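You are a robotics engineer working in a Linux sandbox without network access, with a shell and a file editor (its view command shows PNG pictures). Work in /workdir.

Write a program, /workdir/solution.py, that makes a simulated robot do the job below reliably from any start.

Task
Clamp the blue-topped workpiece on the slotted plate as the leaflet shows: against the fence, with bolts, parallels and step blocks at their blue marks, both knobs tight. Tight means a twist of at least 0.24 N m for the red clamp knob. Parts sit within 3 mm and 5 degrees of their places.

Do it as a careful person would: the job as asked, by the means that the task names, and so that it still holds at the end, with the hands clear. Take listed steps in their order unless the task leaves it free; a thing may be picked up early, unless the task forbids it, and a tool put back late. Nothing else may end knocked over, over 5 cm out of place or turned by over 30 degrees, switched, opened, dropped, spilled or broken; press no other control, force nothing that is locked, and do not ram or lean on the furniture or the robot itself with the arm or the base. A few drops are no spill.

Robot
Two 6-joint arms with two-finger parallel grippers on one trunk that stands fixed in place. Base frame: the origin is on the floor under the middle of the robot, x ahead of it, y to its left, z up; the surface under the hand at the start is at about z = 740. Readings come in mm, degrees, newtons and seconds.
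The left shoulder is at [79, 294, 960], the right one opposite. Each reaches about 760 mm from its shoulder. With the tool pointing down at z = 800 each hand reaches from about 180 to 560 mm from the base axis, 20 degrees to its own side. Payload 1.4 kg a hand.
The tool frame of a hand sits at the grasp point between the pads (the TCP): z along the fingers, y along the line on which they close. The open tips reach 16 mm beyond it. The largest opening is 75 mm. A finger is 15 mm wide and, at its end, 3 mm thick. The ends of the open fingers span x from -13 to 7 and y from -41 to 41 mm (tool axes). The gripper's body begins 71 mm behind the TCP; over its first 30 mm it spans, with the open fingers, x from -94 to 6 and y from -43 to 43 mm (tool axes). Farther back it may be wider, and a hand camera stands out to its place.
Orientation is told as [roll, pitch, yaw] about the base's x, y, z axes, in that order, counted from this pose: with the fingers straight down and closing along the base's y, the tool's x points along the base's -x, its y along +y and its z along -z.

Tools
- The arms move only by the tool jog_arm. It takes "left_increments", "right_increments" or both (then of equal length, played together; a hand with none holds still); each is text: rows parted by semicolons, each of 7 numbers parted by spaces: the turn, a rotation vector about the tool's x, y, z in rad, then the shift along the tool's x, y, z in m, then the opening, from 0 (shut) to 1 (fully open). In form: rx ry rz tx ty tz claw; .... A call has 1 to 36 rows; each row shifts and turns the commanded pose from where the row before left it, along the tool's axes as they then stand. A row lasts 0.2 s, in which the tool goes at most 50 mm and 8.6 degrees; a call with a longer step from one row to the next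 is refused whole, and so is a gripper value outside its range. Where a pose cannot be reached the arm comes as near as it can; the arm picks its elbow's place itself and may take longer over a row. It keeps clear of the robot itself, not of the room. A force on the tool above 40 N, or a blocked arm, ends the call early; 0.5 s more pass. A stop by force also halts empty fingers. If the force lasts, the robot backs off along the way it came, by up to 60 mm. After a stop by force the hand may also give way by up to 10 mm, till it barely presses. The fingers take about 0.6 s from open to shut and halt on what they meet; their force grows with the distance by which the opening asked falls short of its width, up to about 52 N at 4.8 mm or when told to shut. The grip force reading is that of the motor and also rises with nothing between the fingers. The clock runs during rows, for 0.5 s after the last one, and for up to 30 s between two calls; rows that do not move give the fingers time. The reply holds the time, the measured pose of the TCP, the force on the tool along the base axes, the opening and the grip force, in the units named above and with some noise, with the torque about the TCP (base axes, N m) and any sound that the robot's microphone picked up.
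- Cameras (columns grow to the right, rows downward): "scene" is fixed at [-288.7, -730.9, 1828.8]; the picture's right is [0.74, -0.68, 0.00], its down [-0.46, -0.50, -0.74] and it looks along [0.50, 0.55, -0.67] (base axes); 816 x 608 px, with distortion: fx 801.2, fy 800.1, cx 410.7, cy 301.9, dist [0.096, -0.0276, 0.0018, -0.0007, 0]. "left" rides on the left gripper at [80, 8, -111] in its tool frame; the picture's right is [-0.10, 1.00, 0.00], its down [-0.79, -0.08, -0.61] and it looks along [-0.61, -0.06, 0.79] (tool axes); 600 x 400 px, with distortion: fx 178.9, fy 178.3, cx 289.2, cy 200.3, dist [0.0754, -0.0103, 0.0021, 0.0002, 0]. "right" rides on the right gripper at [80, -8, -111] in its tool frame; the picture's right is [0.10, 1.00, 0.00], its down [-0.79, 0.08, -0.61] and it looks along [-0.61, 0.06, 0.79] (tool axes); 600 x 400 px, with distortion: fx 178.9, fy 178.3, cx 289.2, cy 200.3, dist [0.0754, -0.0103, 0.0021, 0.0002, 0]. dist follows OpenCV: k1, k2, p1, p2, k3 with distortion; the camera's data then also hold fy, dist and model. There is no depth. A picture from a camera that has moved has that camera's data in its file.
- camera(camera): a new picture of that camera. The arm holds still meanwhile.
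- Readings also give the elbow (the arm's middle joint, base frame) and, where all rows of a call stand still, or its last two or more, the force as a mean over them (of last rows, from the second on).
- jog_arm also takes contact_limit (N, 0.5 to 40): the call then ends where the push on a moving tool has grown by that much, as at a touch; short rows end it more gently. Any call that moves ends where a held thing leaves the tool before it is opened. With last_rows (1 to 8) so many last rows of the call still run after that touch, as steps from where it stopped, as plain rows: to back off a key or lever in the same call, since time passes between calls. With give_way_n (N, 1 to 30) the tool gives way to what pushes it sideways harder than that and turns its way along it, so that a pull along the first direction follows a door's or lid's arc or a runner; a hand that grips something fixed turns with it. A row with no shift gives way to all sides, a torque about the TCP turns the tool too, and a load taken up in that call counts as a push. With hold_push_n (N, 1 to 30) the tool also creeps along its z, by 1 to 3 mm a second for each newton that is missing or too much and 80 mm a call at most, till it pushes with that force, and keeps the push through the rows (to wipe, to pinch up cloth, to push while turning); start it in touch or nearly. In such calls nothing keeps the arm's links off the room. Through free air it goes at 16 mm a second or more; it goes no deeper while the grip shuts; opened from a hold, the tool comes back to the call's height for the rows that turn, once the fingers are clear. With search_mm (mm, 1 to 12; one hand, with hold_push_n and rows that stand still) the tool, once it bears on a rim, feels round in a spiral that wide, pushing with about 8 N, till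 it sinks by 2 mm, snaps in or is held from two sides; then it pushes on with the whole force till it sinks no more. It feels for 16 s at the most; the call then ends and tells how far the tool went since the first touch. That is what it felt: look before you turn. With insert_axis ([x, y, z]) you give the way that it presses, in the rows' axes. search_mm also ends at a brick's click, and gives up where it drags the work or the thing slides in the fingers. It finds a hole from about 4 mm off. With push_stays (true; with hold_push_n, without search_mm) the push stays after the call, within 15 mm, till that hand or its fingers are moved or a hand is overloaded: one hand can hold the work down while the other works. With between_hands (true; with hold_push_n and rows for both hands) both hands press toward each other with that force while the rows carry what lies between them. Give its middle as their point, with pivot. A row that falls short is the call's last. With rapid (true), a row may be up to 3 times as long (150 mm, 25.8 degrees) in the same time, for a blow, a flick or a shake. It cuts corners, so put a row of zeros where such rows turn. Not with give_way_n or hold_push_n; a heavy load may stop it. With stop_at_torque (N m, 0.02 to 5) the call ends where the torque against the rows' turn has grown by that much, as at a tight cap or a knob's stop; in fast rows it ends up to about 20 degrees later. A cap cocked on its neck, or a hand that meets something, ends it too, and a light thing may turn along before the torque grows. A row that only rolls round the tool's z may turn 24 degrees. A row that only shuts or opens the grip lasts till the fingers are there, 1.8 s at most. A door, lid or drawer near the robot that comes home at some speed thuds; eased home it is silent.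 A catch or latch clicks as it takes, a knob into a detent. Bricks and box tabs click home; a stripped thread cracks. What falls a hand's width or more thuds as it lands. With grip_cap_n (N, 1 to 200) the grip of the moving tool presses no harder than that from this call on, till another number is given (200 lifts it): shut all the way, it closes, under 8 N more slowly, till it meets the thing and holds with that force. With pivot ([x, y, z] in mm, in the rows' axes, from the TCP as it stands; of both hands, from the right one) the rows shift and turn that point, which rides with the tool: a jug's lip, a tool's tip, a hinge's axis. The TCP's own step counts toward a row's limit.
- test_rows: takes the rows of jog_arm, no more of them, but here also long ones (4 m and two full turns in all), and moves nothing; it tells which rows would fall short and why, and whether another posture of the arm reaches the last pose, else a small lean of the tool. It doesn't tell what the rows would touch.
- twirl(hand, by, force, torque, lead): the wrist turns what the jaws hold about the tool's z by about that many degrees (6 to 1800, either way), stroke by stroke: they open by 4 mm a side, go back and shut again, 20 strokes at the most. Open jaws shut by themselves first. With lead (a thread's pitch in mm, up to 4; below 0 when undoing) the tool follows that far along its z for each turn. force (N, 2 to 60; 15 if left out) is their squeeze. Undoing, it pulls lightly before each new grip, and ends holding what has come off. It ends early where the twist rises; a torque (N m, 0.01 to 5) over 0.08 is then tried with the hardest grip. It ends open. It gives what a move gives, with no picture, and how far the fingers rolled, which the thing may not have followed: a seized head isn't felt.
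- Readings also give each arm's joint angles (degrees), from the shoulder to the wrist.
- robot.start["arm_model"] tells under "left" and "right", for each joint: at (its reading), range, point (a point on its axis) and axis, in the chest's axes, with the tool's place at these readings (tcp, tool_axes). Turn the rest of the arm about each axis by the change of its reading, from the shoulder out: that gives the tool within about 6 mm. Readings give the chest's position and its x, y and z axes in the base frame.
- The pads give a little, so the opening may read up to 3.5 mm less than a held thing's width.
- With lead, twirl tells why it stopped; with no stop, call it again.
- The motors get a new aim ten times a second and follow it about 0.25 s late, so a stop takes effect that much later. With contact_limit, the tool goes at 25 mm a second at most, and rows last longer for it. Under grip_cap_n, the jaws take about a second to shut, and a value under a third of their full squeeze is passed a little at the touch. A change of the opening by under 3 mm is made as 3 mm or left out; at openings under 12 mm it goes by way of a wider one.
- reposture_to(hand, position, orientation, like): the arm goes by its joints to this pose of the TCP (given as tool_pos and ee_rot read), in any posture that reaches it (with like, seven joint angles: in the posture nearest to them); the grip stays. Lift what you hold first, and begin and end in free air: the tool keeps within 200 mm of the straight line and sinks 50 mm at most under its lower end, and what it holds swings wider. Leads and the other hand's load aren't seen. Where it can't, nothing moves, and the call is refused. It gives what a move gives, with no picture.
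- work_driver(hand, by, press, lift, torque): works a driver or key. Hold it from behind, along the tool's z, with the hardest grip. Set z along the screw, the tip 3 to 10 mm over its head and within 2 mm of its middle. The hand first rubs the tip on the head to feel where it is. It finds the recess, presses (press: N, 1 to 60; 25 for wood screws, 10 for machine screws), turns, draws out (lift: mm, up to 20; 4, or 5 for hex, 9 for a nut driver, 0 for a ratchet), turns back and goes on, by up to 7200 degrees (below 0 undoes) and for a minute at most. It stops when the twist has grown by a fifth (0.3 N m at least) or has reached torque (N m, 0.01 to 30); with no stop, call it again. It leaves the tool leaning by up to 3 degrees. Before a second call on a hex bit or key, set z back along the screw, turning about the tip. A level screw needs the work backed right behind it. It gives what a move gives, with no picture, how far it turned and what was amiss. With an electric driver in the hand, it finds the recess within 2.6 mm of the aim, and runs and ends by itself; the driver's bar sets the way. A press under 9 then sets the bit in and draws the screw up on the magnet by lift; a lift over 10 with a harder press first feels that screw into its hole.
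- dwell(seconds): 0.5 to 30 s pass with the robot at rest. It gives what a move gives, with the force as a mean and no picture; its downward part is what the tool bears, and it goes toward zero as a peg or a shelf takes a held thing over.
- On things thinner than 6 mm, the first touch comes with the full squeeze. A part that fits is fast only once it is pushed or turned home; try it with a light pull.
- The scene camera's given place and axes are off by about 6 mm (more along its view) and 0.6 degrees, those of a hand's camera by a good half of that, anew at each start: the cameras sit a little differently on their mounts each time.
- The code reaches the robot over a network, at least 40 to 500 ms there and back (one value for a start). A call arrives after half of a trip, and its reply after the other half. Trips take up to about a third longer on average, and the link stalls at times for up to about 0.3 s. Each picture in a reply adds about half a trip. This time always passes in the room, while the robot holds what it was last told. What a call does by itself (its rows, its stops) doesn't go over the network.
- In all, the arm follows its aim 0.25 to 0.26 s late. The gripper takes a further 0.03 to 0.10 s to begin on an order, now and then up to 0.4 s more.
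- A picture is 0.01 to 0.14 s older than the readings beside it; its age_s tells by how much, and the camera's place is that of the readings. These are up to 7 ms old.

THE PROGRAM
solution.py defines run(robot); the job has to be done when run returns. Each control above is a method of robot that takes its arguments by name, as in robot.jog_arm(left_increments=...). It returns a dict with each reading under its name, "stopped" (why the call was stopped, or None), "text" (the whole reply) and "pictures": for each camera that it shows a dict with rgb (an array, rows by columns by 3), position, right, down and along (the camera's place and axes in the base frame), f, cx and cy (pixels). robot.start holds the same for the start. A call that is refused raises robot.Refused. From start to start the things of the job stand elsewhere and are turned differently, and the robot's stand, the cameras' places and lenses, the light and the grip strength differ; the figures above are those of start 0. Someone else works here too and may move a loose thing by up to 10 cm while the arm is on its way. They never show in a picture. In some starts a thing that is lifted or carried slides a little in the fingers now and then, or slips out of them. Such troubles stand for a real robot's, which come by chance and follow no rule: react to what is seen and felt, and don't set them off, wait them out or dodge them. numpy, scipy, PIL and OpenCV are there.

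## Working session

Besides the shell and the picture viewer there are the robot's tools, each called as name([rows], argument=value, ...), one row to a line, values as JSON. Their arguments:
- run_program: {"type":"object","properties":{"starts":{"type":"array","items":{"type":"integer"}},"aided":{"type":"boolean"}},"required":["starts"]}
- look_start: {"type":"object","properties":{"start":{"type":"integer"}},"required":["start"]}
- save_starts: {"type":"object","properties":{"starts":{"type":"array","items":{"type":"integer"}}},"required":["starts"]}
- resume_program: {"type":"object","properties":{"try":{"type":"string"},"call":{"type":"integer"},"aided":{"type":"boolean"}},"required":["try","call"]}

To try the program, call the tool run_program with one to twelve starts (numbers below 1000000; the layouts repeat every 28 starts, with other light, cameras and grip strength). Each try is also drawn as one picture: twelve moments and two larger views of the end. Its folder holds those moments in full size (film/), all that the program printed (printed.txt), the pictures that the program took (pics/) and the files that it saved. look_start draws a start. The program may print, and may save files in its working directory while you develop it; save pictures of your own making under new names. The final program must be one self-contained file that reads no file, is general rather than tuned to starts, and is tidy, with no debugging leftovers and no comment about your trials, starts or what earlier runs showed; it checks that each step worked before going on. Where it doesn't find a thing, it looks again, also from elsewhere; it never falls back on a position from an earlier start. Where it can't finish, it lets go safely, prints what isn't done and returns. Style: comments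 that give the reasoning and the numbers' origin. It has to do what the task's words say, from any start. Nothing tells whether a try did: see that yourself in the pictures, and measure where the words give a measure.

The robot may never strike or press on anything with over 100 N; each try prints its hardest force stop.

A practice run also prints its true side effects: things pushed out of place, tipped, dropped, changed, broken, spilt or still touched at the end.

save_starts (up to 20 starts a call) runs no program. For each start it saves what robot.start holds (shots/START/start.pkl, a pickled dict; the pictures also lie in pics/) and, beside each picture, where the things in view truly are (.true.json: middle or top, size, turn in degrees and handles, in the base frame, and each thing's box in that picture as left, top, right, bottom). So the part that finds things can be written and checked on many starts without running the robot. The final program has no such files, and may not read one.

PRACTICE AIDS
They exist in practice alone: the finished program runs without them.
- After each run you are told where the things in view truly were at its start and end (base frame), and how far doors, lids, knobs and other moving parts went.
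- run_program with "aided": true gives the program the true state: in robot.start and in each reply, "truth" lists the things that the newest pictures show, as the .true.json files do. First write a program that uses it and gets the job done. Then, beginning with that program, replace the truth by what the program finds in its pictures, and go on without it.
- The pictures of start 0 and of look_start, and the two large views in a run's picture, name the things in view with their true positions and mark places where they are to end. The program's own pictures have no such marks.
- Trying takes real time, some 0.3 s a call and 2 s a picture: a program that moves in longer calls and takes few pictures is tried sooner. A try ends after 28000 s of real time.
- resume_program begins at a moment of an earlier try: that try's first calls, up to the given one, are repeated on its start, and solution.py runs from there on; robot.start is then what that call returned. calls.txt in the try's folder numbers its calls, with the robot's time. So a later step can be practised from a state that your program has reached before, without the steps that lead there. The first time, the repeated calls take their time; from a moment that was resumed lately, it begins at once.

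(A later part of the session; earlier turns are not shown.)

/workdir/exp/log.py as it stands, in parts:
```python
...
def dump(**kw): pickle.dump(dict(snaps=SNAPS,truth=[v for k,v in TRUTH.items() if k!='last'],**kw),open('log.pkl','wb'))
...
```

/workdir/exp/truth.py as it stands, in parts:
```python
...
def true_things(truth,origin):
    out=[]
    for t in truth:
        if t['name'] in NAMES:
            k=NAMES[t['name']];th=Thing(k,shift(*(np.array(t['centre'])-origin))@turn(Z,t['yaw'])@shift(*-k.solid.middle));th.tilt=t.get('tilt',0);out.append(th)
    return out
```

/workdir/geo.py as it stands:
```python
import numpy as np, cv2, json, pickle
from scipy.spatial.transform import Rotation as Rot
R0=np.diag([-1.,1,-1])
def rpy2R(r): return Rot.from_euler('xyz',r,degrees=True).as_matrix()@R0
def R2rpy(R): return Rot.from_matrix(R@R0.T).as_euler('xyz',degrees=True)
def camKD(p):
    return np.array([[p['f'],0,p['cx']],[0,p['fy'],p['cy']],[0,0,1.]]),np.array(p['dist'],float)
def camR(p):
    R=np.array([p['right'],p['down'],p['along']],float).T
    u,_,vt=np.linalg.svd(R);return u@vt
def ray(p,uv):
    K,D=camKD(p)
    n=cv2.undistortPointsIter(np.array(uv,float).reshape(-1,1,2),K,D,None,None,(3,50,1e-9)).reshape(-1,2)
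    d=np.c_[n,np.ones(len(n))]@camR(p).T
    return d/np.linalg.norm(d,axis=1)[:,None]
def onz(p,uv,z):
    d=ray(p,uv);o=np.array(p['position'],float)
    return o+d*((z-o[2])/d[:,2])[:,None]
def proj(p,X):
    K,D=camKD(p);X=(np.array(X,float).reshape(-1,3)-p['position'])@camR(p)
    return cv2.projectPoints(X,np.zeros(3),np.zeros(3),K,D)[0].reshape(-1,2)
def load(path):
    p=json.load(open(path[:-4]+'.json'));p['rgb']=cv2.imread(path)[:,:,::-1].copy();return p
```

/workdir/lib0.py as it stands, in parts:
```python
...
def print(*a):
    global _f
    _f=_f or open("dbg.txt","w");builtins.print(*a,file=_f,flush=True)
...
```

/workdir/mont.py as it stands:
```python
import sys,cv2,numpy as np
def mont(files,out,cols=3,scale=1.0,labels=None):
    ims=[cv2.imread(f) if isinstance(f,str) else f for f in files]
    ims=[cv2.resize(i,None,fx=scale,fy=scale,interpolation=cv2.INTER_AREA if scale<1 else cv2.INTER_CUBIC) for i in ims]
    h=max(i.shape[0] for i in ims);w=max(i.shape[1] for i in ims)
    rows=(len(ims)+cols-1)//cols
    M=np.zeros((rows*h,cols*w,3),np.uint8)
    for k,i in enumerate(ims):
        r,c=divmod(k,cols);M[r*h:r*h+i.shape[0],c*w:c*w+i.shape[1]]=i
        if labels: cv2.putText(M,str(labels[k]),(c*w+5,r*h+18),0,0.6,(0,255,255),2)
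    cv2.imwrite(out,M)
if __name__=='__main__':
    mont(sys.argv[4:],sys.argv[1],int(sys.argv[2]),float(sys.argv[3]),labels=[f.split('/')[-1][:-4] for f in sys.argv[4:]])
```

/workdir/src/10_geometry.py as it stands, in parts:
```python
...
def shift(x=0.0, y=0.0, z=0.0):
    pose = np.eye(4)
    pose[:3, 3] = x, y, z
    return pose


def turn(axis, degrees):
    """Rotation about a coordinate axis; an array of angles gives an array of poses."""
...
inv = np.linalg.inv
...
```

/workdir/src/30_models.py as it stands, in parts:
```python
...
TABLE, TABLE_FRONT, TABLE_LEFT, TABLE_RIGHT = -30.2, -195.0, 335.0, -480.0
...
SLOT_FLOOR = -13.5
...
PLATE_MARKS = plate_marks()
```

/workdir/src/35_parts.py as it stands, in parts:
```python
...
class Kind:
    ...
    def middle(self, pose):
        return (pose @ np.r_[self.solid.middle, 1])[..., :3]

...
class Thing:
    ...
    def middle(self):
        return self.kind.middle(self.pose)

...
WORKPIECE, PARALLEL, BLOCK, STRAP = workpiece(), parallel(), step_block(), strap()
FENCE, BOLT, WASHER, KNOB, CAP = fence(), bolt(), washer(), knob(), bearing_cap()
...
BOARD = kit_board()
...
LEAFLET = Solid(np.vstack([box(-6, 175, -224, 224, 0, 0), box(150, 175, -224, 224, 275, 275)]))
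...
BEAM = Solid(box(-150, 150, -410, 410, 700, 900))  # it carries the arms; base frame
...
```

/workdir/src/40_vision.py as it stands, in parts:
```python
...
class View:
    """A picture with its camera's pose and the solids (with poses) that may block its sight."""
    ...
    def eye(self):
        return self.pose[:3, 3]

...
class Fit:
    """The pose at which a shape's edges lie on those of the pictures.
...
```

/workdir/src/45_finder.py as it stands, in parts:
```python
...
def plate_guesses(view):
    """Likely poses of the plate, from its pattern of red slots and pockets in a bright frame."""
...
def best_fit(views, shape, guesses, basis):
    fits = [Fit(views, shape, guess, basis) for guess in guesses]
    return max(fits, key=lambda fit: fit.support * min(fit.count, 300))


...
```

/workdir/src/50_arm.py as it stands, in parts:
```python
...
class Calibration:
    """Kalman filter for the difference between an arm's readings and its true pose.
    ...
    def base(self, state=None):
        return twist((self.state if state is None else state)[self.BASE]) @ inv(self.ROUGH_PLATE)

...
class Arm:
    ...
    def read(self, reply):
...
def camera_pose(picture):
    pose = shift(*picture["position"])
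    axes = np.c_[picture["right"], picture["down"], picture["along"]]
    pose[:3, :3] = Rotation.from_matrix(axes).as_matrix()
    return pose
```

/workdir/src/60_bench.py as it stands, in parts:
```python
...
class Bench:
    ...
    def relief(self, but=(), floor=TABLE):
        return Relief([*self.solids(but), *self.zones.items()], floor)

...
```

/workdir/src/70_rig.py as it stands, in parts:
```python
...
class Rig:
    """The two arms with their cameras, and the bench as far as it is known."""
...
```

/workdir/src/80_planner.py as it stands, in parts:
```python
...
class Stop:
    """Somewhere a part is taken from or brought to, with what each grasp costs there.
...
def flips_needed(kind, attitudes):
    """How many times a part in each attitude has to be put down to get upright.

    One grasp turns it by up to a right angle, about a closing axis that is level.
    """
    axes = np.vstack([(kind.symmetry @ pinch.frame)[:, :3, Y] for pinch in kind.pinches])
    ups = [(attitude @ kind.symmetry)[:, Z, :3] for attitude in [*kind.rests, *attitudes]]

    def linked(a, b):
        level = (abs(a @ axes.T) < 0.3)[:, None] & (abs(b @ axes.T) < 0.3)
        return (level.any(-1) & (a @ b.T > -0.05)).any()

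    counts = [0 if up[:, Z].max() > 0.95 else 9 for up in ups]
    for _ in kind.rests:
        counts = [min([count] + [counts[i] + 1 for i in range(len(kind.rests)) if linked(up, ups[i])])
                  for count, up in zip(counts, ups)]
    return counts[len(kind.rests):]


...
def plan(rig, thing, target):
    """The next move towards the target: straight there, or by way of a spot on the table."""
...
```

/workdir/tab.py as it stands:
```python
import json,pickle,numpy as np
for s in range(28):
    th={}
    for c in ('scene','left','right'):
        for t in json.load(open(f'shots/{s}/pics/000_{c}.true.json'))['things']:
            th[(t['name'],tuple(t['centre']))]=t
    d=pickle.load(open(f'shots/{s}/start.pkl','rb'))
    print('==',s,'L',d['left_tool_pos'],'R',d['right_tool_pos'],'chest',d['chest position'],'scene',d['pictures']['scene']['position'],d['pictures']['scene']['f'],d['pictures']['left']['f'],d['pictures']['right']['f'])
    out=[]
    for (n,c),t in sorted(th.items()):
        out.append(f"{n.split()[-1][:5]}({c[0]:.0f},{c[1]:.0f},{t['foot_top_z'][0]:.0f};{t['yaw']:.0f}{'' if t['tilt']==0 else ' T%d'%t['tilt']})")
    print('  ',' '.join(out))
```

```bash
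cd /workdir && cat exp/log.py exp/truth.py exp/e5.py dev.py t_plan.py build.py
```

```text
import pickle, builtins, time as _time, traceback, functools
_f=open('dbg.txt','w')
np.set_printoptions(precision=2,suppress=True,linewidth=220)
def dbg(*a): builtins.print(*a,file=_f,flush=True)
SNAPS=[];_n=[0];TRUTH={};CALLS=[0];NOW=[0.]
class Spy:
    """counts calls, keeps truth"""
    def __init__(s,r): s._r=r;s.start=r.start;s.Refused=r.Refused;s._note(r.start)
    def _note(s,rep):
        NOW[0]=rep.get('time_s',NOW[0])
        if rep.get('truth'): TRUTH['last']=rep['truth']
        for t in rep.get('truth') or []: TRUTH[t['name'],tuple(t['centre'])]=t
    def __getattr__(s,n):
        if n.startswith('_'): raise AttributeError(n)
        f=getattr(s._r,n)
        def g(**kw):
            CALLS[0]+=1;rep=f(**kw);s._note(rep);return rep
        return g
_pic=Arm.picture
def _picture(self):
    _n[0]+=1;return _pic(self)
Arm.picture=_picture
_snap=Rig.snap
def _snapw(self,arm,**kw):
    v=_snap(self,arm,**kw);v.n=_n[0]
    SNAPS.append(dict(n=_n[0],call=CALLS[0],name=arm.name,pose=v.pose,tool=arm.tool,opening=arm.opening,base=arm.model.base(),q=arm.q,play=arm.play,locked=v.locked,hold=arm.hold,brown=arm.brown.copy(),load=arm.load and arm.load.kind.name,things=[(t.kind.name,t.pose) for t in self.bench.things],fixtures={n:self.bench.fixtures.get(s) for n,s in(('board',BOARD),('leaflet',LEAFLET))},truth=TRUTH.get('last')))
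    dbg('    snap',_n[0],arm.name[0],'t=%.0f'%NOW[0],'plate n=%d s=%.2f'%(v.plate.count,v.plate.support),untwist(v.plate.pose).round(1) if v.locked else 'UNLOCKED')
    return v
Rig.snap=_snapw
def dump(**kw): pickle.dump(dict(snaps=SNAPS,truth=[v for k,v in TRUTH.items() if k!='last'],**kw),open('log.pkl','wb'))
_send=Arm.send
def _sendw(self,commands,**kw):
    try: _send(self,commands,**kw)
    except Mishap as e: dbg('  !! MISHAP',e,self.q);raise
    extra=[l for l in self.reply['text'].split('\n') if not l.startswith(('left_','right_','time_s','chest','left joints allow','right joints allow')) and l.strip()]
    if extra or abs(self.q-commands[-1]).max()>4: dbg('  !! send',self.name,(self.q-commands[-1]),self.q,extra,self.reply[self.name+'_force'],'t=%.0f'%NOW[0])
Arm.send=_sendw
def P6(p): return 'None' if p is None else '(%.1f %.1f %.1f yaw %.1f tilt %.1f)'%(*p[:3,3],np.degrees(np.arctan2(p[1,0],p[0,0])),np.degrees(np.arccos(np.clip(p[2,2],-1,1))))
def vs_truth(rig,thing,pose=None):
    pose=thing.pose if pose is None else pose
    if pose is None or 'last' not in TRUTH: return ''
    T=[t for t in true_things(TRUTH['last'],plate_origin(rig.arms[0].model.base())) if t.kind is thing.kind]
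    if not T: return 'truth?'
    m=thing.kind.middle(pose);t=min(T,key=lambda t:norm(t.middle-m))
    return 'err %s yaw %.0f%s'%((m-t.middle).round(1),thing.kind.gap(t.pose,pose)[5],' T%d'%t.tilt if t.tilt else '')
_sightings=Scout.sightings
def _sightingsw(self,views,kind,*a,**k):
    S=_sightings(self,views,kind,*a,**k);dbg('   sightings',kind.name,[v.n for v in views][-3:],' | '.join('%.2f+%.2f %s'%(s.contrast,s.fit.support,s.middle.round()) for s in S[:4]));return S
Scout.sightings=_sightingsw
_inspect=Scout.inspect
def _inspectw(self,t,*a):
    _inspect(self,t,*a);dbg('  inspect',t.kind.name,P6(t.pose),vs_truth(self.rig,t),'cpu %.0f'%_time.process_time())
Scout.inspect=_inspectw
NAMES={'blue-topped workpiece':WORKPIECE,'short parallel':PARALLEL,'tall step block':BLOCK,'strap clamp':STRAP,'stop fence':FENCE,'slot bolt':BOLT,'thick washer':WASHER,'red clamp knob':KNOB}
def plate_origin(base):
    o=inv(base)[:3,3];return np.array([round(o[0]/50)*50,round((o[1]-40)/50)*50+40,740-TABLE])
def true_things(truth,origin):
    out=[]
    for t in truth:
        if t['name'] in NAMES:
            k=NAMES[t['name']];th=Thing(k,shift(*(np.array(t['centre'])-origin))@turn(Z,t['yaw'])@shift(*-k.solid.middle));th.tilt=t.get('tilt',0);out.append(th)
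    return out
def run(robot):
    rig=Rig(Spy(robot));scout=Scout(rig)
    try:
        scout.survey();dbg('survey done cpu %.0f'%_time.process_time(),'calls',CALLS[0])
        for t in sorted(rig.bench.things,key=lambda t:t.kind in(WORKPIECE,PARALLEL,BLOCK,STRAP)):
            try: scout.locate(t)
            except Mishap as e: dbg('MISHAP',e)
    except Exception: dbg(traceback.format_exc())
    finally: dump(litter=rig.bench.litter,bare=rig.bench.bare)
import glob,pickle,json,time,sys
exec(compile(''.join(open(f).read() for f in sorted(glob.glob('/workdir/src/*.py'))),'src','exec'))
from geo import load
from mont import mont
np.set_printoptions(precision=2,suppress=True,linewidth=200)
def draw(view,items,crop=None,k=4,others=(),raw=False):
    """items: [(shape,pose)]; returns BGR crop around the first item"""
    P=[]
    for shape,pose in items:
        rows,out=shape.edges(apply(inv(pose),view.eye[None])[0]);p=apply(pose,rows[:,:3]);s=view.sees(p,others);P.append((view.project(p[s]),out[s]))
    if crop is None or np.isscalar(crop):
        u=P[0][0] if len(P[0][0]) else np.array([[300,200.]]);c=(u.min(0)+u.max(0))/2;r=crop or max(30,(u.max(0)-u.min(0)).max()/2+12)
        k=k if crop else 200/r;crop=(c[0]-r,c[1]-r,c[0]+r,c[1]+r)
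    M=np.array([[k,0,-crop[0]*k],[0,k,-crop[1]*k]],float)
    im=cv2.warpAffine(view.rgb,M,(int((crop[2]-crop[0])*k),int((crop[3]-crop[1])*k)),flags=cv2.INTER_CUBIC).clip(0,255)
    im=(255*(im/255)**.75).astype('u1')[:,:,::-1].copy()
    if not raw:
      for u,out in P:
        for x,o in zip(u*k+M[:,2],out): cv2.circle(im,tuple(int(v*16) for v in x),12,(0,255,0) if o else (0,255,255),-1,cv2.LINE_AA,4)
    return im
def runviews(run):
    L=pickle.load(open(f'/workdir/runs/{run}/log.pkl','rb'))
    files=sorted((f for f in glob.glob(f'/workdir/runs/{run}/pics/*.png') if not f.split('/')[-1].startswith('000_')),key=lambda f:int(f.split('/')[-1].split('_')[0]))
    S={s['n']:s for s in L['snaps']}
    def get(n):
        s=S[n];v=View(load(files[n-1]),s['pose'],hand_blockers(s['tool'],s['opening']),s.get('brown',0));v.n=n;v.info=s;v.file=files[n-1];return v
    return L,get
def zoom(v,p,half,out=400,up=True):
    """virtual upright pinhole view centred on world point p, covering +-half mm"""
    z=unit(p-v.eye);x=unit(np.cross(z,[0,0,1.]));y=np.cross(z,x);g=(np.arange(out)-out/2+.5)/out*2*half
    P=p+g[None,:,None]*x+g[:,None,None]*y
    im=cv2.remap(v.rgb,v.project(P).astype('f4'),None,cv2.INTER_CUBIC).clip(0,255)
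    def to(Q):
        d=Q-v.eye;d=d/(d@z)[:,None]*((p-v.eye)@z);return np.c_[d@x,d@y]/(2*half)*out+out/2-.5
    return (255*(im/255)**.75).astype('u1')[:,:,::-1].copy(),to
def over(v,p,half,items,out=400,others=()):
    im,to=zoom(v,p,half,out)
    for shape,pose in items:
        rows,o=shape.edges(apply(inv(pose),v.eye[None])[0]);P=apply(pose,rows[:,:3]);s=v.sees(P,others)
        for x,k in zip(to(P[s]),o[s]): cv2.circle(im,tuple(int(a*16) for a in x),14,(0,255,0) if k else (0,255,255),-1,cv2.LINE_AA,4)
    return im
def plane(v,o,ex,ey,rx,ry,k=10,tick=5):
    """rectify onto the plane o+a*ex+b*ey (b up), with ticks"""
    a=np.arange(rx[0],rx[1],1/k)+.5/k;b=np.arange(ry[1],ry[0],-1/k)-.5/k
    P=np.array(o,float)+a[None,:,None]*np.array(ex,float)+b[:,None,None]*np.array(ey,float)
    im=cv2.remap(v.rgb,v.project(P).astype('f4'),None,cv2.INTER_CUBIC).clip(0,255)
    im=(255*(im/255)**.6).astype('u1')[:,:,::-1].copy()
    for x in np.arange(np.ceil(rx[0]/tick)*tick,rx[1],tick):
        for y in np.arange(np.ceil(ry[0]/tick)*tick,ry[1],tick):
            c=(int((x-rx[0])*k),int((ry[1]-y)*k));cv2.drawMarker(im,c,(0,255,255) if x and y else (0,0,255),cv2.MARKER_CROSS,5,1)
        if x%(2*tick)==0: cv2.putText(im,'%g'%x,(int((x-rx[0])*k)-6,im.shape[0]-3),0,.4,(0,255,0),1)
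    for y in np.arange(np.ceil(ry[0]/tick)*tick,ry[1],tick): cv2.putText(im,'%g'%y,(0,int((ry[1]-y)*k)+4),0,.4,(0,255,0),1)
    return im

KIND={k.name:k for k in Bench.PARTS}
def tile(ims,cols,name='tmp/t.png'):
    h=max(i.shape[0] for i in ims);w=max(i.shape[1] for i in ims);rows=-(-len(ims)//cols);o=np.zeros((rows*h,cols*w,3),'u1')
    for k,i in enumerate(ims): o[k//cols*h:k//cols*h+i.shape[0],k%cols*w:k%cols*w+i.shape[1]]=i
    cv2.imwrite('/workdir/'+name,o)
def label(im,t): cv2.putText(im,str(t),(4,14),0,.5,(255,255,0),1);return im
def full(v): return label((255*(v.rgb/255)**.75).astype('u1')[:,:,::-1].copy(),v.n)
from dev import *
import types
exec(open('/workdir/exp/truth.py').read())
def fake(s):
    d=pickle.load(open(f'shots/{s}/start.pkl','rb'));rig=Rig(types.SimpleNamespace(start=d))
    th={}
    for c in('scene','left','right'):
        for t in json.load(open(f'shots/{s}/pics/000_{c}.true.json'))['things']: th[t['name'],tuple(t['centre'])]=t
    return rig,list(th.values())
if __name__=='__main__':
    for k in Bench.PARTS:
        t=time.time();g=Grasps(k);print(k.name,len(g.tools),'%.1fs'%(time.time()-t),'min cost %.2f'%g.costs.min(),flips_needed(k,k.rests))
import sys,glob
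src=''.join(open(f).read() for f in sorted(glob.glob('/workdir/src/*.py')))
for f in sys.argv[1:]: src+='\n\n'+open(f).read()
compile(src,'solution.py','exec')
open('/workdir/solution.py','w').write(src)
```

View /workdir/start0/pics/000_scene.png

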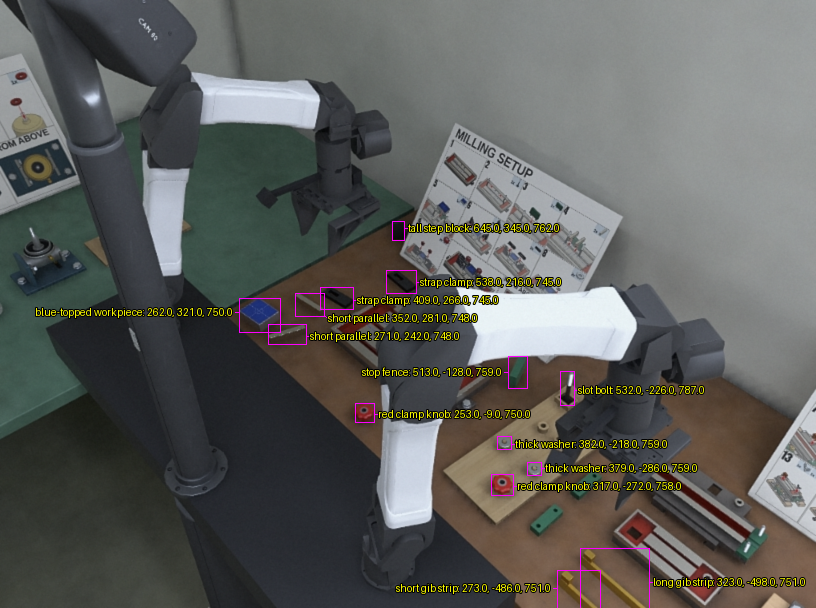

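```bash
cd /workdir && python tab.py | head -80; cat shots/3/pics/000_scene.true.json | head -c 1500
```

```text
== 0 L [338.3, 204.3, 965.3] R [279.7, -439.6, 990.9] chest [-0.0, -0.0, 960.2] scene [-288.7 -730.9 1828.8] 801.2 178.9 178.9
   workp(262,321,740;96) strip(323,-498,740;0) knob(253,-9,740;-31) knob(317,-272,748;178) strip(273,-486,740;0) paral(271,242,740;72) paral(352,281,740;-173) bolt(529,-294,748;-93) bolt(532,-226,748;-93) fence(513,-128,740;-157) clamp(409,266,740;-82) clamp(538,216,740;-94) block(543,124,740;83) block(645,345,740;-131) washe(379,-286,757;-93) washe(382,-218,757;-93)
== 1 L [249.6, 478.0, 963.7] R [274.6, -447.2, 963.9] chest [0.1, -0.2, 959.9] scene [ 128.2 -487.  1659.5] 722.9 178.9 178.9
   workp(292,365,740;-88) strip(373,-448,740;0) knob(291,-142,740;-163) knob(296,-272,740;35) strip(323,-436,740;0) paral(381,279,740;-87) paral(401,373,740;-160) bolt(585,-193,748;-91) bolt(586,-125,748;-91) fence(597,-270,740;64) clamp(586,256,740;-54) clamp(606,343,740;-91) block(669,318,740;-158) block(672,385,740;18) washe(435,-190,757;-91) washe(436,-122,757;-91)
== 2 L [254.3, 475.9, 1023.1] R [271.9, -449.6, 998.3] chest [0.1, -0.2, 960.1] scene [ 105.1 -448.3 1692.7] 695.5 178.9 178.9
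   workp(299,210,740;-100) strip(373,-498,740;0) knob(339,-68,740;119) knob(386,-243,748;121) strip(323,-486,740;0) paral(378,260,740;-23) paral(483,313,740;91) bolt(567,-158,748;-74) bolt(585,-223,748;-74) fence(494,-191,750;-97) clamp(489,231,740;179) clamp(570,319,740;-136) block(597,235,740;-172) block(649,330,740;-121) washe(422,-198,757;-74) washe(440,-264,757;-74)
== 3 L [277.1, 443.2, 1012.9] R [301.0, -145.5, 966.0] chest [0.0, 0.0, 960.0] scene [-275.4 -850.3 2160.8] 801.2 178.9 178.9
   cap(330,-405,740;0) workp(262,272,740;-30) board(409,-289,740;-86) knob(223,-346,740;-57) knob(292,-193,740;-67 T180) paral(275,88,740;-17) paral(353,219,740;-7) bolt(517,-248,748;-86) bolt(521,-316,748;-86) fence(531,-80,740;153) clamp(429,250,740;-95) clamp(578,231,740;-60) block(497,155,740;91) block(645,259,740;-64) washe(367,-257,757;-86) washe(371,-325,757;-86)
== 4 L [232.7, 494.3, 1024.7] R [287.0, -425.9, 962.3] chest [0.2, 0.1, 960.0] scene [  10.   879.9 1071.6] 656.0 178.9 178.9
   workp(257,184,740;-82) strip(323,-448,740;0) knob(240,-55,740;-57) knob(259,-245,740;-137) strip(273,-436,740;0) paral(284,367,740;-139) paral(481,353,740;3) bolt(535,-246,748;-93) bolt(539,-178,748;-93) fence(506,-172,748;78) clamp(420,315,740;-91) clamp(545,347,740;-100) block(518,260,740;134) block(701,373,740;-20) washe(385,-238,757;-93) washe(389,-170,757;-93)
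== 5 L [284.1, 430.8, 1001.7] R [331.8, -213.4, 965.7] chest [0.1, -0.1, 960.1] scene [ 256.   -81.6 1807.1] 613.7 178.9 178.9
   cap(430,-405,740;0) workp(354,234,740;146) board(500,-272,740;-90) knob(358,-146,740;-98) knob(378,-267,748;37) paral(383,123,740;-63) paral(463,219,740;-20) bolt(610,-306,748;-90) bolt(610,-238,748;-90) fence(550,-355,740;161) clamp(537,219,740;-118) clamp(602,268,740;-80) block(607,135,740;-7) block(662,191,740;60) washe(460,-306,757;-90) washe(460,-238,757;-90)
== 6 L [288.8, 425.1, 963.0] R [322.5, -226.4, 965.6] chest [0.1, 0.0, 960.1] scene [  94.5  439.  1611.6] 743.3 178.9 178.9
   workp(369,172,740;22) bowl(260,615,748;0) knob(332,-334,740;177) knob(389,-242,740;-172) washe(330,615,757;0) paral(450,150,740;-137) paral(584,190,740;-93) bolt(617,-379,748;-91) bolt(618,-311,748;-91) fence(509,-311,748;-96) clamp(546,270,740;89) clamp(671,172,740;-113) block(641,75,740;173) block(733,207,740;105) washe(467,-376,757;-91) washe(468,-308,757;-91)
== 7 L [318.9, 95.6, 966.2] R [284.5, -173.7, 1016.5] chest [0.0, -0.0, 959.8] scene [ 119.7 -773.2 1265.4] 673.8 178.9 178.9
   cap(330,-405,740;0) workp(246,243,740;174) board(400,-272,740;-90) knob(254,-113,740;171) knob(268,-348,740;118) paral(317,170,740;-45) paral(350,257,740;-91) bolt(510,-306,748;-90) bolt(510,-238,748;-90) fence(455,-243,748;92) clamp(341,316,740;37) clamp(500,218,740;113) block(579,296,740;6) block(584,229,740;-43) washe(360,-306,757;-90) washe(360,-238,757;-90)
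== 8 L [244.7, 485.3, 1028.1] R [317.5, -100.8, 965.9] chest [0.1, -0.1, 960.1] scene [-285.4  967.9 1518.7] 801.2 178.9 178.9
   cap(380,-305,740;0) workp(306,373,740;-167) board(455,-198,740;-97) knob(304,-91,740;152) knob(311,-196,748;94) paral(349,242,740;-92) paral(372,299,740;-123) bolt(560,-244,748;-97) bolt(568,-176,748;-97) fence(511,-93,740;176) clamp(458,356,740;-81) clamp(515,322,740;-80) block(574,247,740;-73) block(600,315,740;-91) washe(411,-227,757;-97) washe(419,-159,757;-97)
== 9 L [349.9, 189.2, 965.9] R [269.7, -457.4, 963.7] chest [-0.1, -0.1, 960.0] scene [ 230.3 -195.7 1840.9] 453.0 178.9 178.9
   workp(356,236,740;45) strip(423,-498,740;0) knob(327,-211,740;135) knob(351,-57,740;-36) strip(373,-486,740;0) paral(368,141,740;-33) paral(451,246,740;-83) bolt(627,-173,748;-86) bolt(632,-241,748;-86) fence(572,-158,738;-94 T13) clamp(532,274,740;-86) clamp(612,255,740;137) block(637,155,740;150) block(760,321,740;55) washe(477,-183,757;-86) washe(482,-251,757;-86)
== 10 L [242.5, 489.0, 963.4] R [323.9, -84.3, 965.7] chest [0.0, -0.1, 960.0] scene [  97.8 -166.4 2088.5] 801.2 178.9 178.9
   cap(380,-305,740;0) workp(321,348,740;-125) board(450,-172,740;-90) knob(307,-279,740;-137) knob(307,-10,740;123) paral(305,250,740;-58) paral(411,372,740;105) bolt(560,-206,748;-90) bolt(560,-138,748;-90) fence(477,-211,748;-24) clamp(498,352,740;-82) clamp(543,343,740;-90) block(579,207,740;-149) block(593,329,740;180) washe(410,-206,757;-90) washe(410,-138,757;-90)
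== 11 L [250.4, 107.0, 1018.0] R [271.9, -449.9, 988.2] chest [0.0, -0.1, 959.9] scene [ 174.1  220.6 1759.5] 693.8 178.9 178.9
   workp(282,286,740;-65) strip(323,-498,740;0) knob(237,-243,740;-69) knob(301,-144,740;164) strip(273,-486,740;0) paral(364,286,740;145) paral(371,362,740;-109) bolt(520,-288,748;-93) bolt(524,-220,748;-93) fence(446,-131,740;-47) clamp(444,323,740;-81) clamp(505,307,740;-79) block(536,201,740;56) block(614,313,740;-35) washe(371,-280,757;-93) washe(374,-212,757;-93)
== 12 L [292.6, 420.7, 1008.0] R [305.0, -249.4, 987.1] chest [0.1, 0.0, 960.1] scene [ 251.9  -48.1 1836. ] 629.5 178.9 178.9
   workp(362,228,740;-158) board(500,-322,740;-90) bowl(260,615,748;0) knob(361,-462,740;50) knob(402,-221,740;-112) washe(330,615,757;0) paral(398,134,740;131) paral(621,98,740;-75) bolt(610,-356,748;-90) bolt(610,-288,748;-90) fence(568,-364,748;-96 T90) clamp(501,152,740;168) clamp(602,207,740;-94) block(623,-27,740;97) block(674,197,740;140) washe(460,-288,757;-90)
== 13 L [286.4, 425.9, 986.5] R [320.5, -224.3, 965.0] chest [-0.0, 0.0, 960.0] scene [ 120.   232.3 1760.6] 736.6 178.9 178.9
   workp(265,211,740;-73) board(426,-287,740;-85) nut(285,615,748;0) knob(230,-239,740;-121) knob(269,-401,740;75) paral(354,230,740;-64) paral(382,161,740;-40) bolt(532,-243,748;-85) bolt(538,-311,748;-85) fence(462,-245,748;-6) clamp(449,145,740;93) clamp(604,216,740;-73) block(531,-21,740;-160) block(545,240,740;-87) washe(383,-257,757;-85) washe(389,-324,757;-85)
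== 14 L [269.9, 45.7, 965.8] R [314.3, -237.1, 1021.5] chest [0.0, -0.1, 959.9] scene [-175.5 -606.2 1944.7] 801.2 178.9 178.9
   cap(330,-405,740;0) workp(281,230,740;146) board(426,-259,740;-92) knob(249,-127,740;122) knob(313,-290,748;-92) paral(259,150,740;-122) paral(389,289,740;-20) bolt(535,-297,748;-92) bolt(537,-229,748;-92) fence(537,-374,740;145) clamp(424,207,740;150) clamp(498,271,740;-86) block(523,108,740;-3) block(538,184,740;-86) washe(385,-292,757;-92) washe(388,-224,757;-92)
== 15 L [273.8, 451.2, 963.2] R [253.5, -476.4, 963.5] chest [-0.2, 0.1, 960.0] scene [-322.5  945.6 2101.1] 801.2 178.9 178.9
   workp(310,210,740;-164) strip(373,-548,740;0) knob(312,-188,740;176) knob(354,-318,748;-36) strip(323,-536,740;0) paral(356,327,740;172) paral(411,190,740;73) bolt(586,-273,748;-88) bolt(588,-341,748;-88) fence(555,-148,740;51) clamp(499,239,740;-92) clamp(595,260,740;-86) block(568,106,740;168) block(673,249,740;71) washe(436,-279,757;-88) washe(438,-347,757;-88)
== 16 L [285.1, 435.9, 964.1] R [295.3, -155.0, 1004.1] chest [0.0, 0.1, 960.0] scene [ -21.2 -979.3 1574.8] 801.2 178.9 178.9
   workp(347,264,740;-87) bowl(260,665,748;0) knob(349,-413,738;-19 T13) knob(409,-225,748;113) washe(330,665,757;0) paral(388,133,740;-66) paral(454,231,740;-92) bolt(599,-292,748;-95) bolt(604,-225,748;-95) fence(524,-359,740;150) clamp(542,223,740;-90) clamp(603,226,740;-88) block(617,113,740;107) block(711,261,740;53) washe(449,-279,757;-95) washe(455,-211,757;-95)
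== 17 L [267.1, 455.1, 963.5] R [256.6, -467.7, 1009.4] chest [-0.2, 0.1, 960.2] scene [ 197.6 -202.1 1820.1] 593.6 178.9 178.9
   workp(306,124,740;10) strip(373,-548,740;0) knob(280,-128,740;-82) knob(346,-339,748;70) strip(323,-536,740;0) paral(451,229,740;-148) paral(467,318,740;15) bolt(578,-334,748;-95) bolt(583,-266,748;-95) fence(546,-182,740;86) clamp(349,231,740;126) clamp(557,103,740;-87) block(586,177,740;176) block(671,249,740;-150) washe(428,-321,757;-95) washe(434,-254,757;-95)
== 18 L [302.1, 400.6, 963.0] R [209.6, -515.2, 1006.6] chest [0.0, 0.0, 959.9] scene [ -187.3 -1074.4  2158.3] 801.2 178.9 178.9
   workp(316,221,740;-37) bowl(210,565,748;0) nut(335,565,748;0) knob(313,-251,740;174) knob(319,-445,731;-101 T49) washe(280,565,757;0) paral(384,103,740;28) paral(461,142,740;-128) bolt(589,-428,748;-91) bolt(591,-360,748;-91) fence(515,-393,750;-91) clamp(464,223,740;-104) clamp(533,113,740;-117) block(573,-9,740;156) block(631,195,740;28) washe(439,-425,757;-91)
== 19 L [267.1, 62.6, 965.8] R [247.3, -482.1, 1024.8] chest [-0.2, -0.1, 960.0] scene [  66.     3.4 2128.3] 801.2 178.9 178.9
   workp(314,171,740;-21) strip(373,-548,740;0) knob(256,-270,740;-158) knob(384,-302,748;-168) strip(323,-536,740;0) paral(319,323,740;81) paral(396,239,740;27) bolt(583,-247,748;-84) bolt(590,-315,748;-84) fence(492,-201,740;66 T90) clamp(495,254,740;-92) clamp(567,234,740;-101) block(607,75,740;-82) block(717,246,740;30) washe(434,-263,757;-84) washe(441,-330,757;-84)
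== 20 L [310.9, 368.4, 963.6] R [267.3, -291.8, 964.0] chest [0.0, 0.1, 960.0] scene [  89.8   59.2 1795.3] 674.2 178.9 178.9
   workp(204,15,740;166) board(368,-359,740;-89) nut(235,565,748;0) knob(251,-380,748;138) knob(277,-479,738;-94 T12) paral(285,124,740;140) paral(406,124,740;93) bolt(477,-322,748;-89) bolt(479,-390,748;-89) fence(406,-446,740;-12) clamp(390,182,740;-92) clamp(500,87,740;-79) block(473,-20,740;-17) block(557,180,740;-92) washe(327,-326,757;-89) washe(329,-394,757;-89)
== 21 L [293.1, 415.0, 963.8] R [306.5, -247.6, 965.2] chest [0.1, 0.1, 960.0] scene [  -65.  -1285.4  1793.1] 801.2 178.9 178.9
   workp(371,220,740;169) bowl(260,615,748;0) knob(352,-104,740;-152) knob(362,-367,748;-96) washe(330,615,757;0) paral(371,108,740;-72) paral(387,6,740;103) bolt(594,-279,748;-79) bolt(607,-346,748;-79) fence(529,-366,748;32) clamp(544,164,740;-91) clamp(600,194,740;-91) block(634,106,740;76) block(688,200,740;-154) washe(447,-307,757;-79) washe(460,-374,757;-79)
== 22 L [268.6, 52.6, 965.6] R [293.4, -158.9, 1007.0] chest [-0.2, 0.1, 960.0] scene [ 217.8 -643.5 1555.1] 603.2 178.9 178.9
   cap(330,-455,740;0) workp(266,228,740;-148) board(403,-359,740;-90) knob(263,-99,740;-11) knob(315,-259,740;41) paral(314,121,740;180) paral(356,184,740;158) bolt(513,-393,748;-90) bolt(513,-325,748;-90) fence(442,-229,740;-25) clamp(445,178,740;-81) clamp(510,173,740;81) block(518,65,740;-18) block(631,214,740;-48) washe(363,-393,757;-90) washe(363,-325,757;-90)
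== 23 L [297.2, 408.2, 995.3] R [303.7, -250.2, 988.7] chest [0.1, 0.0, 960.1] scene [   70.2 -1047.2  1654.9] 801.2 178.9 178.9
   workp(371,113,740;-60) nut(335,565,748;0) knob(288,-298,740;132 T180) knob(300,-482,740;-12) washe(280,565,757;0) paral(304,174,740;12) paral(450,141,740;-174) bolt(584,-390,748;-92) bolt(587,-322,748;-92) fence(541,-319,748;58) clamp(502,130,740;-87) clamp(570,171,740;-65) block(597,48,740;-109) block(715,158,740;72) washe(434,-385,757;-92) washe(437,-317,757;-92)
== 24 L [311.6, 122.2, 965.9] R [295.5, -154.6, 989.7] chest [-0.2, -0.0, 959.9] scene [ -46.5 -990.6 1499.8] 801.2 178.9 178.9
   cap(330,-405,740;0) workp(266,270,740;-119) board(369,-293,740;-88) knob(233,-349,748;156) knob(275,-185,740;-51 T180) paral(315,187,740;-133) paral(468,308,740;-86) bolt(477,-254,748;-88) bolt(480,-322,748;-88) fence(422,-184,740;85) clamp(385,322,740;57) clamp(513,259,740;-163) block(494,196,740;-96) block(646,264,740;6) washe(328,-261,757;-88) washe(330,-328,757;-88)
== 25 L [264.7, 63.0, 995.6] R [332.7, -295.0, 965.1] chest [0.0, -0.1, 960.0] scene [  -49.8 -1045.5  1587.1] 801.2 178.9 178.9
   cap(430,-455,740;0) cap(525,-455,740;0) workp(386,238,740;173) knob(382,-233,740;-144) knob(391,-292,740;7) paral(354,42,740;159) paral(476,239,740;176) bolt(685,-319,748;-88) bolt(688,-387,748;-88) fence(649,-379,746;136 T80) clamp(522,152,740;-18) clamp(582,232,740;-83) block(643,-61,740;-21) block(651,169,740;-34) washe(535,-326,757;-88) washe(538,-394,757;-88)
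== 26 L [315.2, 113.3, 966.0] R [318.6, -233.8, 987.6] chest [-0.0, 0.1, 960.1] scene [ -49.1  309.7 2077.2] 766.3 178.9 178.9
   cap(280,-405,740;0) workp(246,261,740;-112) board(343,-255,740;-91) knob(197,-381,740;-36) knob(219,-153,740;-18 T180) paral(218,145,740;-130) paral(315,228,740;-1) bolt(452,-292,748;-91) bolt(454,-224,748;-91) fence(537,-327,740;133) clamp(395,243,740;-90) clamp(465,193,740;-86) block(477,116,740;-109) block(500,292,740;-25) washe(302,-289,757;-91) washe(304,-221,757;-91)
== 27 L [271.6, 38.4, 966.1] R [322.4, -226.6, 965.2] chest [-0.2, 0.1, 960.2] scene [  21.6 -906.4 1781.6] 801.2 178.9 178.9
   cap(330,-505,740;0) workp(265,219,740;149) board(411,-395,740;-84) knob(238,-389,740;-51) knob(268,-260,740;-146) paral(316,111,740;-7) paral(474,193,740;82) bolt(517,-349,748;-84) bolt(524,-417,748;-84) fence(485,-267,740;89) clamp(432,116,740;70) clamp(494,113,740;-105) block(526,-20,740;-39) block(553,227,740;91) washe(368,-365,757;-84) washe(375,-433,757;-84)
{"time_s": 0.0, "things": [{"name": "stop fence", "centre": [531.0, -80.0, 759.0], "size": [56.0, 14.0, 38.0], "yaw": 153.0, "tilt": 0, "foot_top_z": [740.0, 778.0], "box": [487, 301, 514, 318]}, {"name": "blue-topped workpiece", "centre": [262.0, 272.0, 750.0], "size": [60.0, 50.0, 20.0], "yaw": -30.0, "tilt": 0, "foot_top_z": [740.0, 760.0], "box": [300, 259, 327, 282]}, {"name": "slot bolt", "centre": [517.0, -248.0, 787.0], "size": [22.0, 17.0, 78.0], "yaw": -86.0, "tilt": 0, "foot_top_z": [748.0, 826.0], "box": [541, 344, 553, 370]}, {"name": "short parallel", "centre": [275.0, 88.0, 748.0], "size": [10.0, 70.0, 16.0], "yaw": -17.0, "tilt": 0, "foot_top_z": [740.0, 756.0], "box": [356, 304, 367, 333]}, {"name": "tall step block", "centre": [497.0, 155.0, 762.0], "size": [45.0, 25.0, 45.0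], "yaw": 91.0, "tilt": 0, "foot_top_z": [740.0, 785.0]}, {"name": "strap clamp", "centre": [429.0, 250.0, 745.0], "size": [70.0, 24.0, 10.0], "yaw": -95.0, "tilt": 0, "foot_top_z": [740.0, 750.0], "box": [367, 236, 389, 259]}, {"name": "thick washer", "centre": [367.0, -257.0, 759.0], "size": [22.0, 22.0, 4.0], "yaw": -86.0, "tilt": 0, "foot_top_z": [757.0, 761.0], "box": [489, 398, 500, 408]}, {"name": "slot bolt", "centre": [521.0, -316.0, 787.0], "size": [22.0, 17.0, 78.0], "yaw": -86.0, "tilt": 0, "foot_top_z": [748.0, 826.0], "box": [565, 366, 578, 391]}, {"name": "short parallel", "centre": [353.0, 219.0, 748.0], "size": [10.0, 70.0, 16.0], "yaw": -7.0, "tilt": 0, "foot_top_z": [74
```

```bash
cd /workdir && export OMP_NUM_THREADS=1 && sed -i 's/(a @ b.T > -0.05)/(a @ b.T > -0.12)/; s/One grasp turns it by up to a right angle, about/One grasp turns it by a right angle or a little more, about/' src/80_planner.py && cat > t_org.py <<'E'
from dev import *
out={}
for s in range(28):
    d=pickle.load(open(f'shots/{s}/start.pkl','rb'));best=None
    for c in('left','right'):
        p=d['pictures'][c];v=View(p,inv(Calibration.ROUGH_PLATE)@camera_pose(p))
        loose=np.diag([6,6,10,3,3,2.])
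        f=best_fit([v],PLATE_MARKS,plate_guesses(v),loose);f=Fit([v],PLATE_MARKS,f.pose,loose)
        if best is None or f.support*min(f.count,300)>best[0]: best=(f.support*min(f.count,300),(Calibration.ROUGH_PLATE@f.pose)[:3,3])
    o=best[1];out[s]=(round(o[0]/50)*50,round((o[1]-40)/50)*50+40);print(s,round(best[0]),o.round(),out[s])
pickle.dump(out,open('tmp/origins.pkl','wb'))
E
python t_org.py
```

```text
0 225 [400.  29. 777.] (400, 40)
1 33 [201. 300. 754.] (200, 290)
2 67 [370. 165. 793.] (350, 140)
3 180 [412.   1. 781.] (400, -10)
4 26 [ 420. -258.  773.] (400, -260)
5 169 [509.   1. 802.] (500, -10)
6 194 [501. -53. 780.] (500, -60)
7 242 [393. -11. 776.] (400, -10)
8 222 [444.  85. 757.] (450, 90)
9 169 [514.  34. 788.] (500, 40)
10 227 [455. 107. 786.] (450, 90)
11 193 [406.  45. 771.] (400, 40)
12 208 [482. -53. 761.] (500, -60)
13 212 [382. -69. 767.] (400, -60)
14 256 [387.  -9. 767.] (400, -10)
15 29 [ 421. -377.  760.] (400, -360)
16 176 [497. -17. 764.] (500, -10)
17 43 [467. 240. 766.] (450, 240)
18 24 [ 191. -290.  777.] (200, -310)
19 180 [433. -20. 762.] (450, -10)
20 251 [ 354. -116.  776.] (350, -110)
21 172 [501. -59. 776.] (500, -60)
22 249 [407. -42. 776.] (400, -60)
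23 234 [ 443. -117.  763.] (450, -110)
24 252 [416. -25. 783.] (400, -10)
25 75 [ 496. -116.  769.] (500, -110)
26 274 [348. -29. 784.] (350, -10)
27 232 [ 412. -116.  768.] (400, -110)
```

```bash
cd /workdir && export OMP_NUM_THREADS=1 && cat > t_plan.py <<'E'
from dev import *
import types
exec(open('/workdir/exp/truth.py').read())
ORG=pickle.load(open('/workdir/tmp/origins.pkl','rb'));ORG.update({1:(450,90),2:(450,40),4:(400,90),15:(450,-10),17:(450,-10),18:(450,-110),25:(500,-60)})
def fake(s):
    d=pickle.load(open(f'shots/{s}/start.pkl','rb'));rig=Rig(types.SimpleNamespace(start=d))
    th={}
    for c in('scene','left','right'):
        for t in json.load(open(f'shots/{s}/pics/000_{c}.true.json'))['things']: th[t['name'],tuple(t['centre'])]=t
    o=np.array([*ORG[s],740-TABLE]);b=rig.bench
    for a in rig.arms: a.model.state[:3]=Calibration.ROUGH_PLATE[:3,3]-o
    b.things=[t for t in true_things(th.values(),o) if t.middle[1]<400]
    for t in b.things:
        if t.tilt>170: t.pose=shift(*t.middle)@turn(X,180)@shift(*-t.kind.solid.middle)
        elif t.tilt: t.pose=shift(*t.middle)@t.pose@inv(shift(*t.pose[:3,3]))@inv(t.pose)@shift(*t.pose[:3,3])@np.eye(4) if 0 else shift(*t.middle)@(shift(*-t.pose[:3,3])@t.pose)@turn(X,t.tilt)@shift(*-t.kind.solid.middle)
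    B=[t for t in b.things if t.kind is BOLT]
    b.fixtures[BOARD]=shift(*(B[0].pose[:3,3]+B[1].pose[:3,3])/2)@(shift(*-B[0].pose[:3,3])@B[0].pose)@turn(Z,90)@shift(-110,0,-8)
    b.fixtures[LEAFLET]=shift(213,0,TABLE);b.zones={BEAM:rig.arms[0].model.base()}
    return rig
def tilt(t): return np.degrees(np.arccos(-t[2,2]))
def head(t): return np.degrees(np.arctan2(-t[0,1],t[1,1]))
if __name__=='__main__':
    G=[(BOLT,shift(0,43,SLOT_FLOOR)@turn(Z,90)),(BOLT,shift(0,-43,SLOT_FLOOR)@turn(Z,90)),(FENCE,shift(32,0,-10)@turn(Z,90))]
    G+=[(PARALLEL,shift(-11.5,20*s,0)@turn(Z,90)) for s in(-1,1)]+[(WORKPIECE,shift(0,0,16)@turn(Z,90))]
    for k,y,z in((BLOCK,78.3,0),(STRAP,54.3,36),(WASHER,43,46),(KNOB,43,64)): G+=[(k,shift(0,y*s,z)@turn(Z,90*s)) for s in(-1,1)]
    for s in map(int,sys.argv[1:]):
        rig=fake(s);out=[];t0=time.time()
        for k,g in G:
            T=[t for t in rig.bench.things if t.kind is k and t.goal is None]
            if not T: continue
            t=T[0];t.goal=g;txt=k.name[:4]
            for n in range(4):
                moves=[shift(y=d) for d in np.linspace(-118-g[1,3],0,4)[:-1]] if k is BOLT else [g@turn(Z,-45)@inv(g),g@turn(Z,-90)@inv(g)] if k is KNOB else []
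                target=Stop(rig,k,g@k.symmetry,rig.bench.relief([t]),moves)
                try: m=plan(rig,t,target)
                except Mishap as e: txt+=' FAIL';break
                txt+=' %s%.1f[w%.0f %.0f>%.0f]'%(m.arm.name[0],m.cost,m.width,tilt(m.start@inv(m.hold)),tilt(m.end@inv(m.hold)))
                t.pose=m.end
                if m.target is target: break
            t.pose=g;out.append(txt)
        print(s,'%.0fs'%(time.time()-t0),' | '.join(out),flush=True)
E
(python t_plan.py 0 3 9 12 16 18 > tmp/a.txt 2>&1 &) ; python t_plan.py 19 20 23 25 26 6; sleep 5; cat tmp/a.txt
```

```text
19 7s bolt r1.7[w8 22>22] | bolt r1.7[w8 22>22] | fenc FAIL | para l3.1[w10 22>22] | para l4.6[w10 15>15] | work l2.5[w50 7>7] | step l5.6[w25 45>45] | step FAIL | stra l2.5[w24 23>23] | stra l2.0[w24 7>7] | wash r3.3[w22 0>0] | wash r3.7[w22 15>15] | knob r1.7[w30 7>7] | knob r1.9[w30 15>15]
20 6s bolt r1.3[w8 7>7] | bolt r1.3[w8 7>7] | fenc r1.3[w56 0>0] | para l3.6[w10 22>22] | para l3.2[w10 22>22] | work r4.3[w50 22>22] | step r2.0[w25 8>8] | step l1.6[w25 0>0] | stra l2.5[w24 23>23] | stra l1.6[w24 0>0] l1.8[w24 7>7] | wash r3.0[w22 0>0] | wash r3.1[w22 0>0] | knob r1.3[w30 0>0] | knob r1.4[w30 11>7]
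23 5s bolt r1.8[w8 15>15] | bolt r1.7[w8 22>22] | fenc r1.9[w14 15>15] | para l3.5[w10 30>30] | para r3.2[w10 23>23] | work r2.7[w50 0>0] | step r5.3[w25 45>45] | step l5.3[w27 45>45] | stra l4.5[w24 38>38] | stra l2.0[w24 15>15] r1.7[w24 0>0] | wash r3.2[w22 0>0] | wash r3.3[w22 0>0] | knob r5.1[w30 45>45] r4.5[w30 30>60] | knob r1.4[w30 7>7]
25 8s bolt r2.9[w8 38>38] | bolt r3.7[w8 38>38] | fenc FAIL | para r3.0[w10 22>22] | para l3.3[w10 22>22] | work l4.3[w60 30>30] | step r7.1[w18 52>52] | step l3.0[w25 38>38] r2.5[w25 23>23] | stra l5.9[w24 45>45] | stra l1.6[w24 0>0] r2.4[w24 23>23] | wash r3.6[w22 0>0] | wash r4.0[w22 22>22] | knob r1.6[w30 15>15] | knob r2.0[w30 22>22]
26 6s bolt r1.4[w8 7>7] | bolt r1.3[w8 7>7] | fenc r1.7[w56 7>7] | para r4.6[w10 22>22] | para l3.2[w10 22>22] | work l2.2[w50 0>0] | step l1.5[w25 8>8] | step l2.4[w27 0>0] | stra l1.9[w24 8>8] | stra l1.7[w24 0>0] | wash r3.1[w22 0>0] | wash r3.3[w22 0>0] | knob FAIL | knob r2.9[w30 30>30] r1.5[w30 7>7]
6 8s bolt r1.9[w8 22>22] | bolt r1.9[w8 22>22] | fenc r2.3[w56 15>15] | para l3.4[w10 30>30] | para l3.2[w10 22>22] | work r3.7[w50 23>23] | step l3.0[w25 30>30] r1.4[w25 0>0] | step l5.6[w27 52>52] | stra l1.3[w24 0>0] r1.8[w24 7>7] | stra FAIL | wash r3.5[w22 0>0] | wash r3.9[w22 22>22] | knob r1.6[w30 15>15] | knob r2.1[w30 22>22]
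0 10s bolt r1.6[w8 15>15] | bolt r1.5[w8 7>7] | fenc r1.8[w14 15>15] | para l1.1[w10 0>0] r3.1[w10 22>22] | para l3.2[w10 22>22] | work l2.1[w50 0>0] | step l1.8[w25 8>8] | step l3.4[w25 30>30] | stra l1.8[w24 0>0] | stra l1.4[w24 0>0] | wash r3.3[w22 0>0] | wash r3.7[w22 15>15] | knob r1.4[w30 7>7] | knob r1.9[w30 15>15]
3 8s bolt r1.5[w8 15>15] | bolt r1.4[w8 7>7] | fenc r2.0[w56 15>15] | para r3.0[w10 22>22] | para l3.2[w10 22>22] | work l2.5[w50 0>0] | step l2.6[w25 15>15] | step l3.7[w25 30>30] l1.2[w25 0>0] | stra l2.1[w24 15>15] | stra l2.4[w24 23>23] l1.5[w24 0>0] | wash r3.2[w22 0>0] | wash r3.4[w22 0>0] | knob FAIL | knob r2.0[w30 15>15]
9 6s bolt r2.8[w8 30>30] | bolt r2.1[w8 30>30] | fenc r5.2[w14 39>38] | para r3.1[w10 22>22] | para l3.1[w10 22>22] | work l2.8[w50 22>22] | step l2.6[w25 30>30] r1.9[w25 15>15] | step FAIL | stra l3.2[w24 23>23] | stra l2.5[w24 22>22] | wash r4.2[w22 22>22] | wash r5.5[w22 38>38] | knob r2.0[w30 22>22] | knob l2.4[w30 30>30]
12 7s bolt r1.8[w8 22>22] | bolt r1.8[w8 22>22] | fenc r4.6[w56 45>45] r2.3[w14 22>22] | para r3.1[w10 22>22] | para l3.6[w10 30>30] | work l4.1[w60 30>30] | step l9.4[w25 60>60] r1.4[w25 0>0] | step l3.4[w25 38>38] | stra l1.5[w24 0>0] r1.8[w24 7>7] | stra FAIL | wash r3.5[w22 0>0] | knob r1.6[w30 15>15] | knob r1.9[w30 22>22]
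16 6s bolt r2.0[w8 22>22] | bolt r1.8[w8 22>22] | fenc r3.0[w56 23>23] | para r3.1[w10 22>22] | para l3.1[w10 22>22] | work l3.6[w50 22>22] | step l3.6[w25 38>38] r1.6[w25 0>0] | step l5.6[w27 52>52] | stra l4.0[w24 38>38] | stra FAIL | wash r3.7[w22 15>15] | wash r4.6[w22 30>30] | knob r1.7[w30 15>15] | knob r2.5[w30 19>30]
18 5s bolt r1.7[w8 22>22] | bolt r1.7[w8 22>22] | fenc r1.7[w56 7>7] | para l3.5[w10 30>30] | para l3.2[w10 22>22] | work r3.9[w60 30>30] | step r3.7[w25 38>38] | step l4.4[w27 38>38] | stra l5.1[w24 38>38] | stra l3.3[w24 22>22] | wash r3.2[w22 0>0] | knob r1.4[w30 0>0] | knob r2.2[w30 24>30] r1.4[w30 7>7]
```

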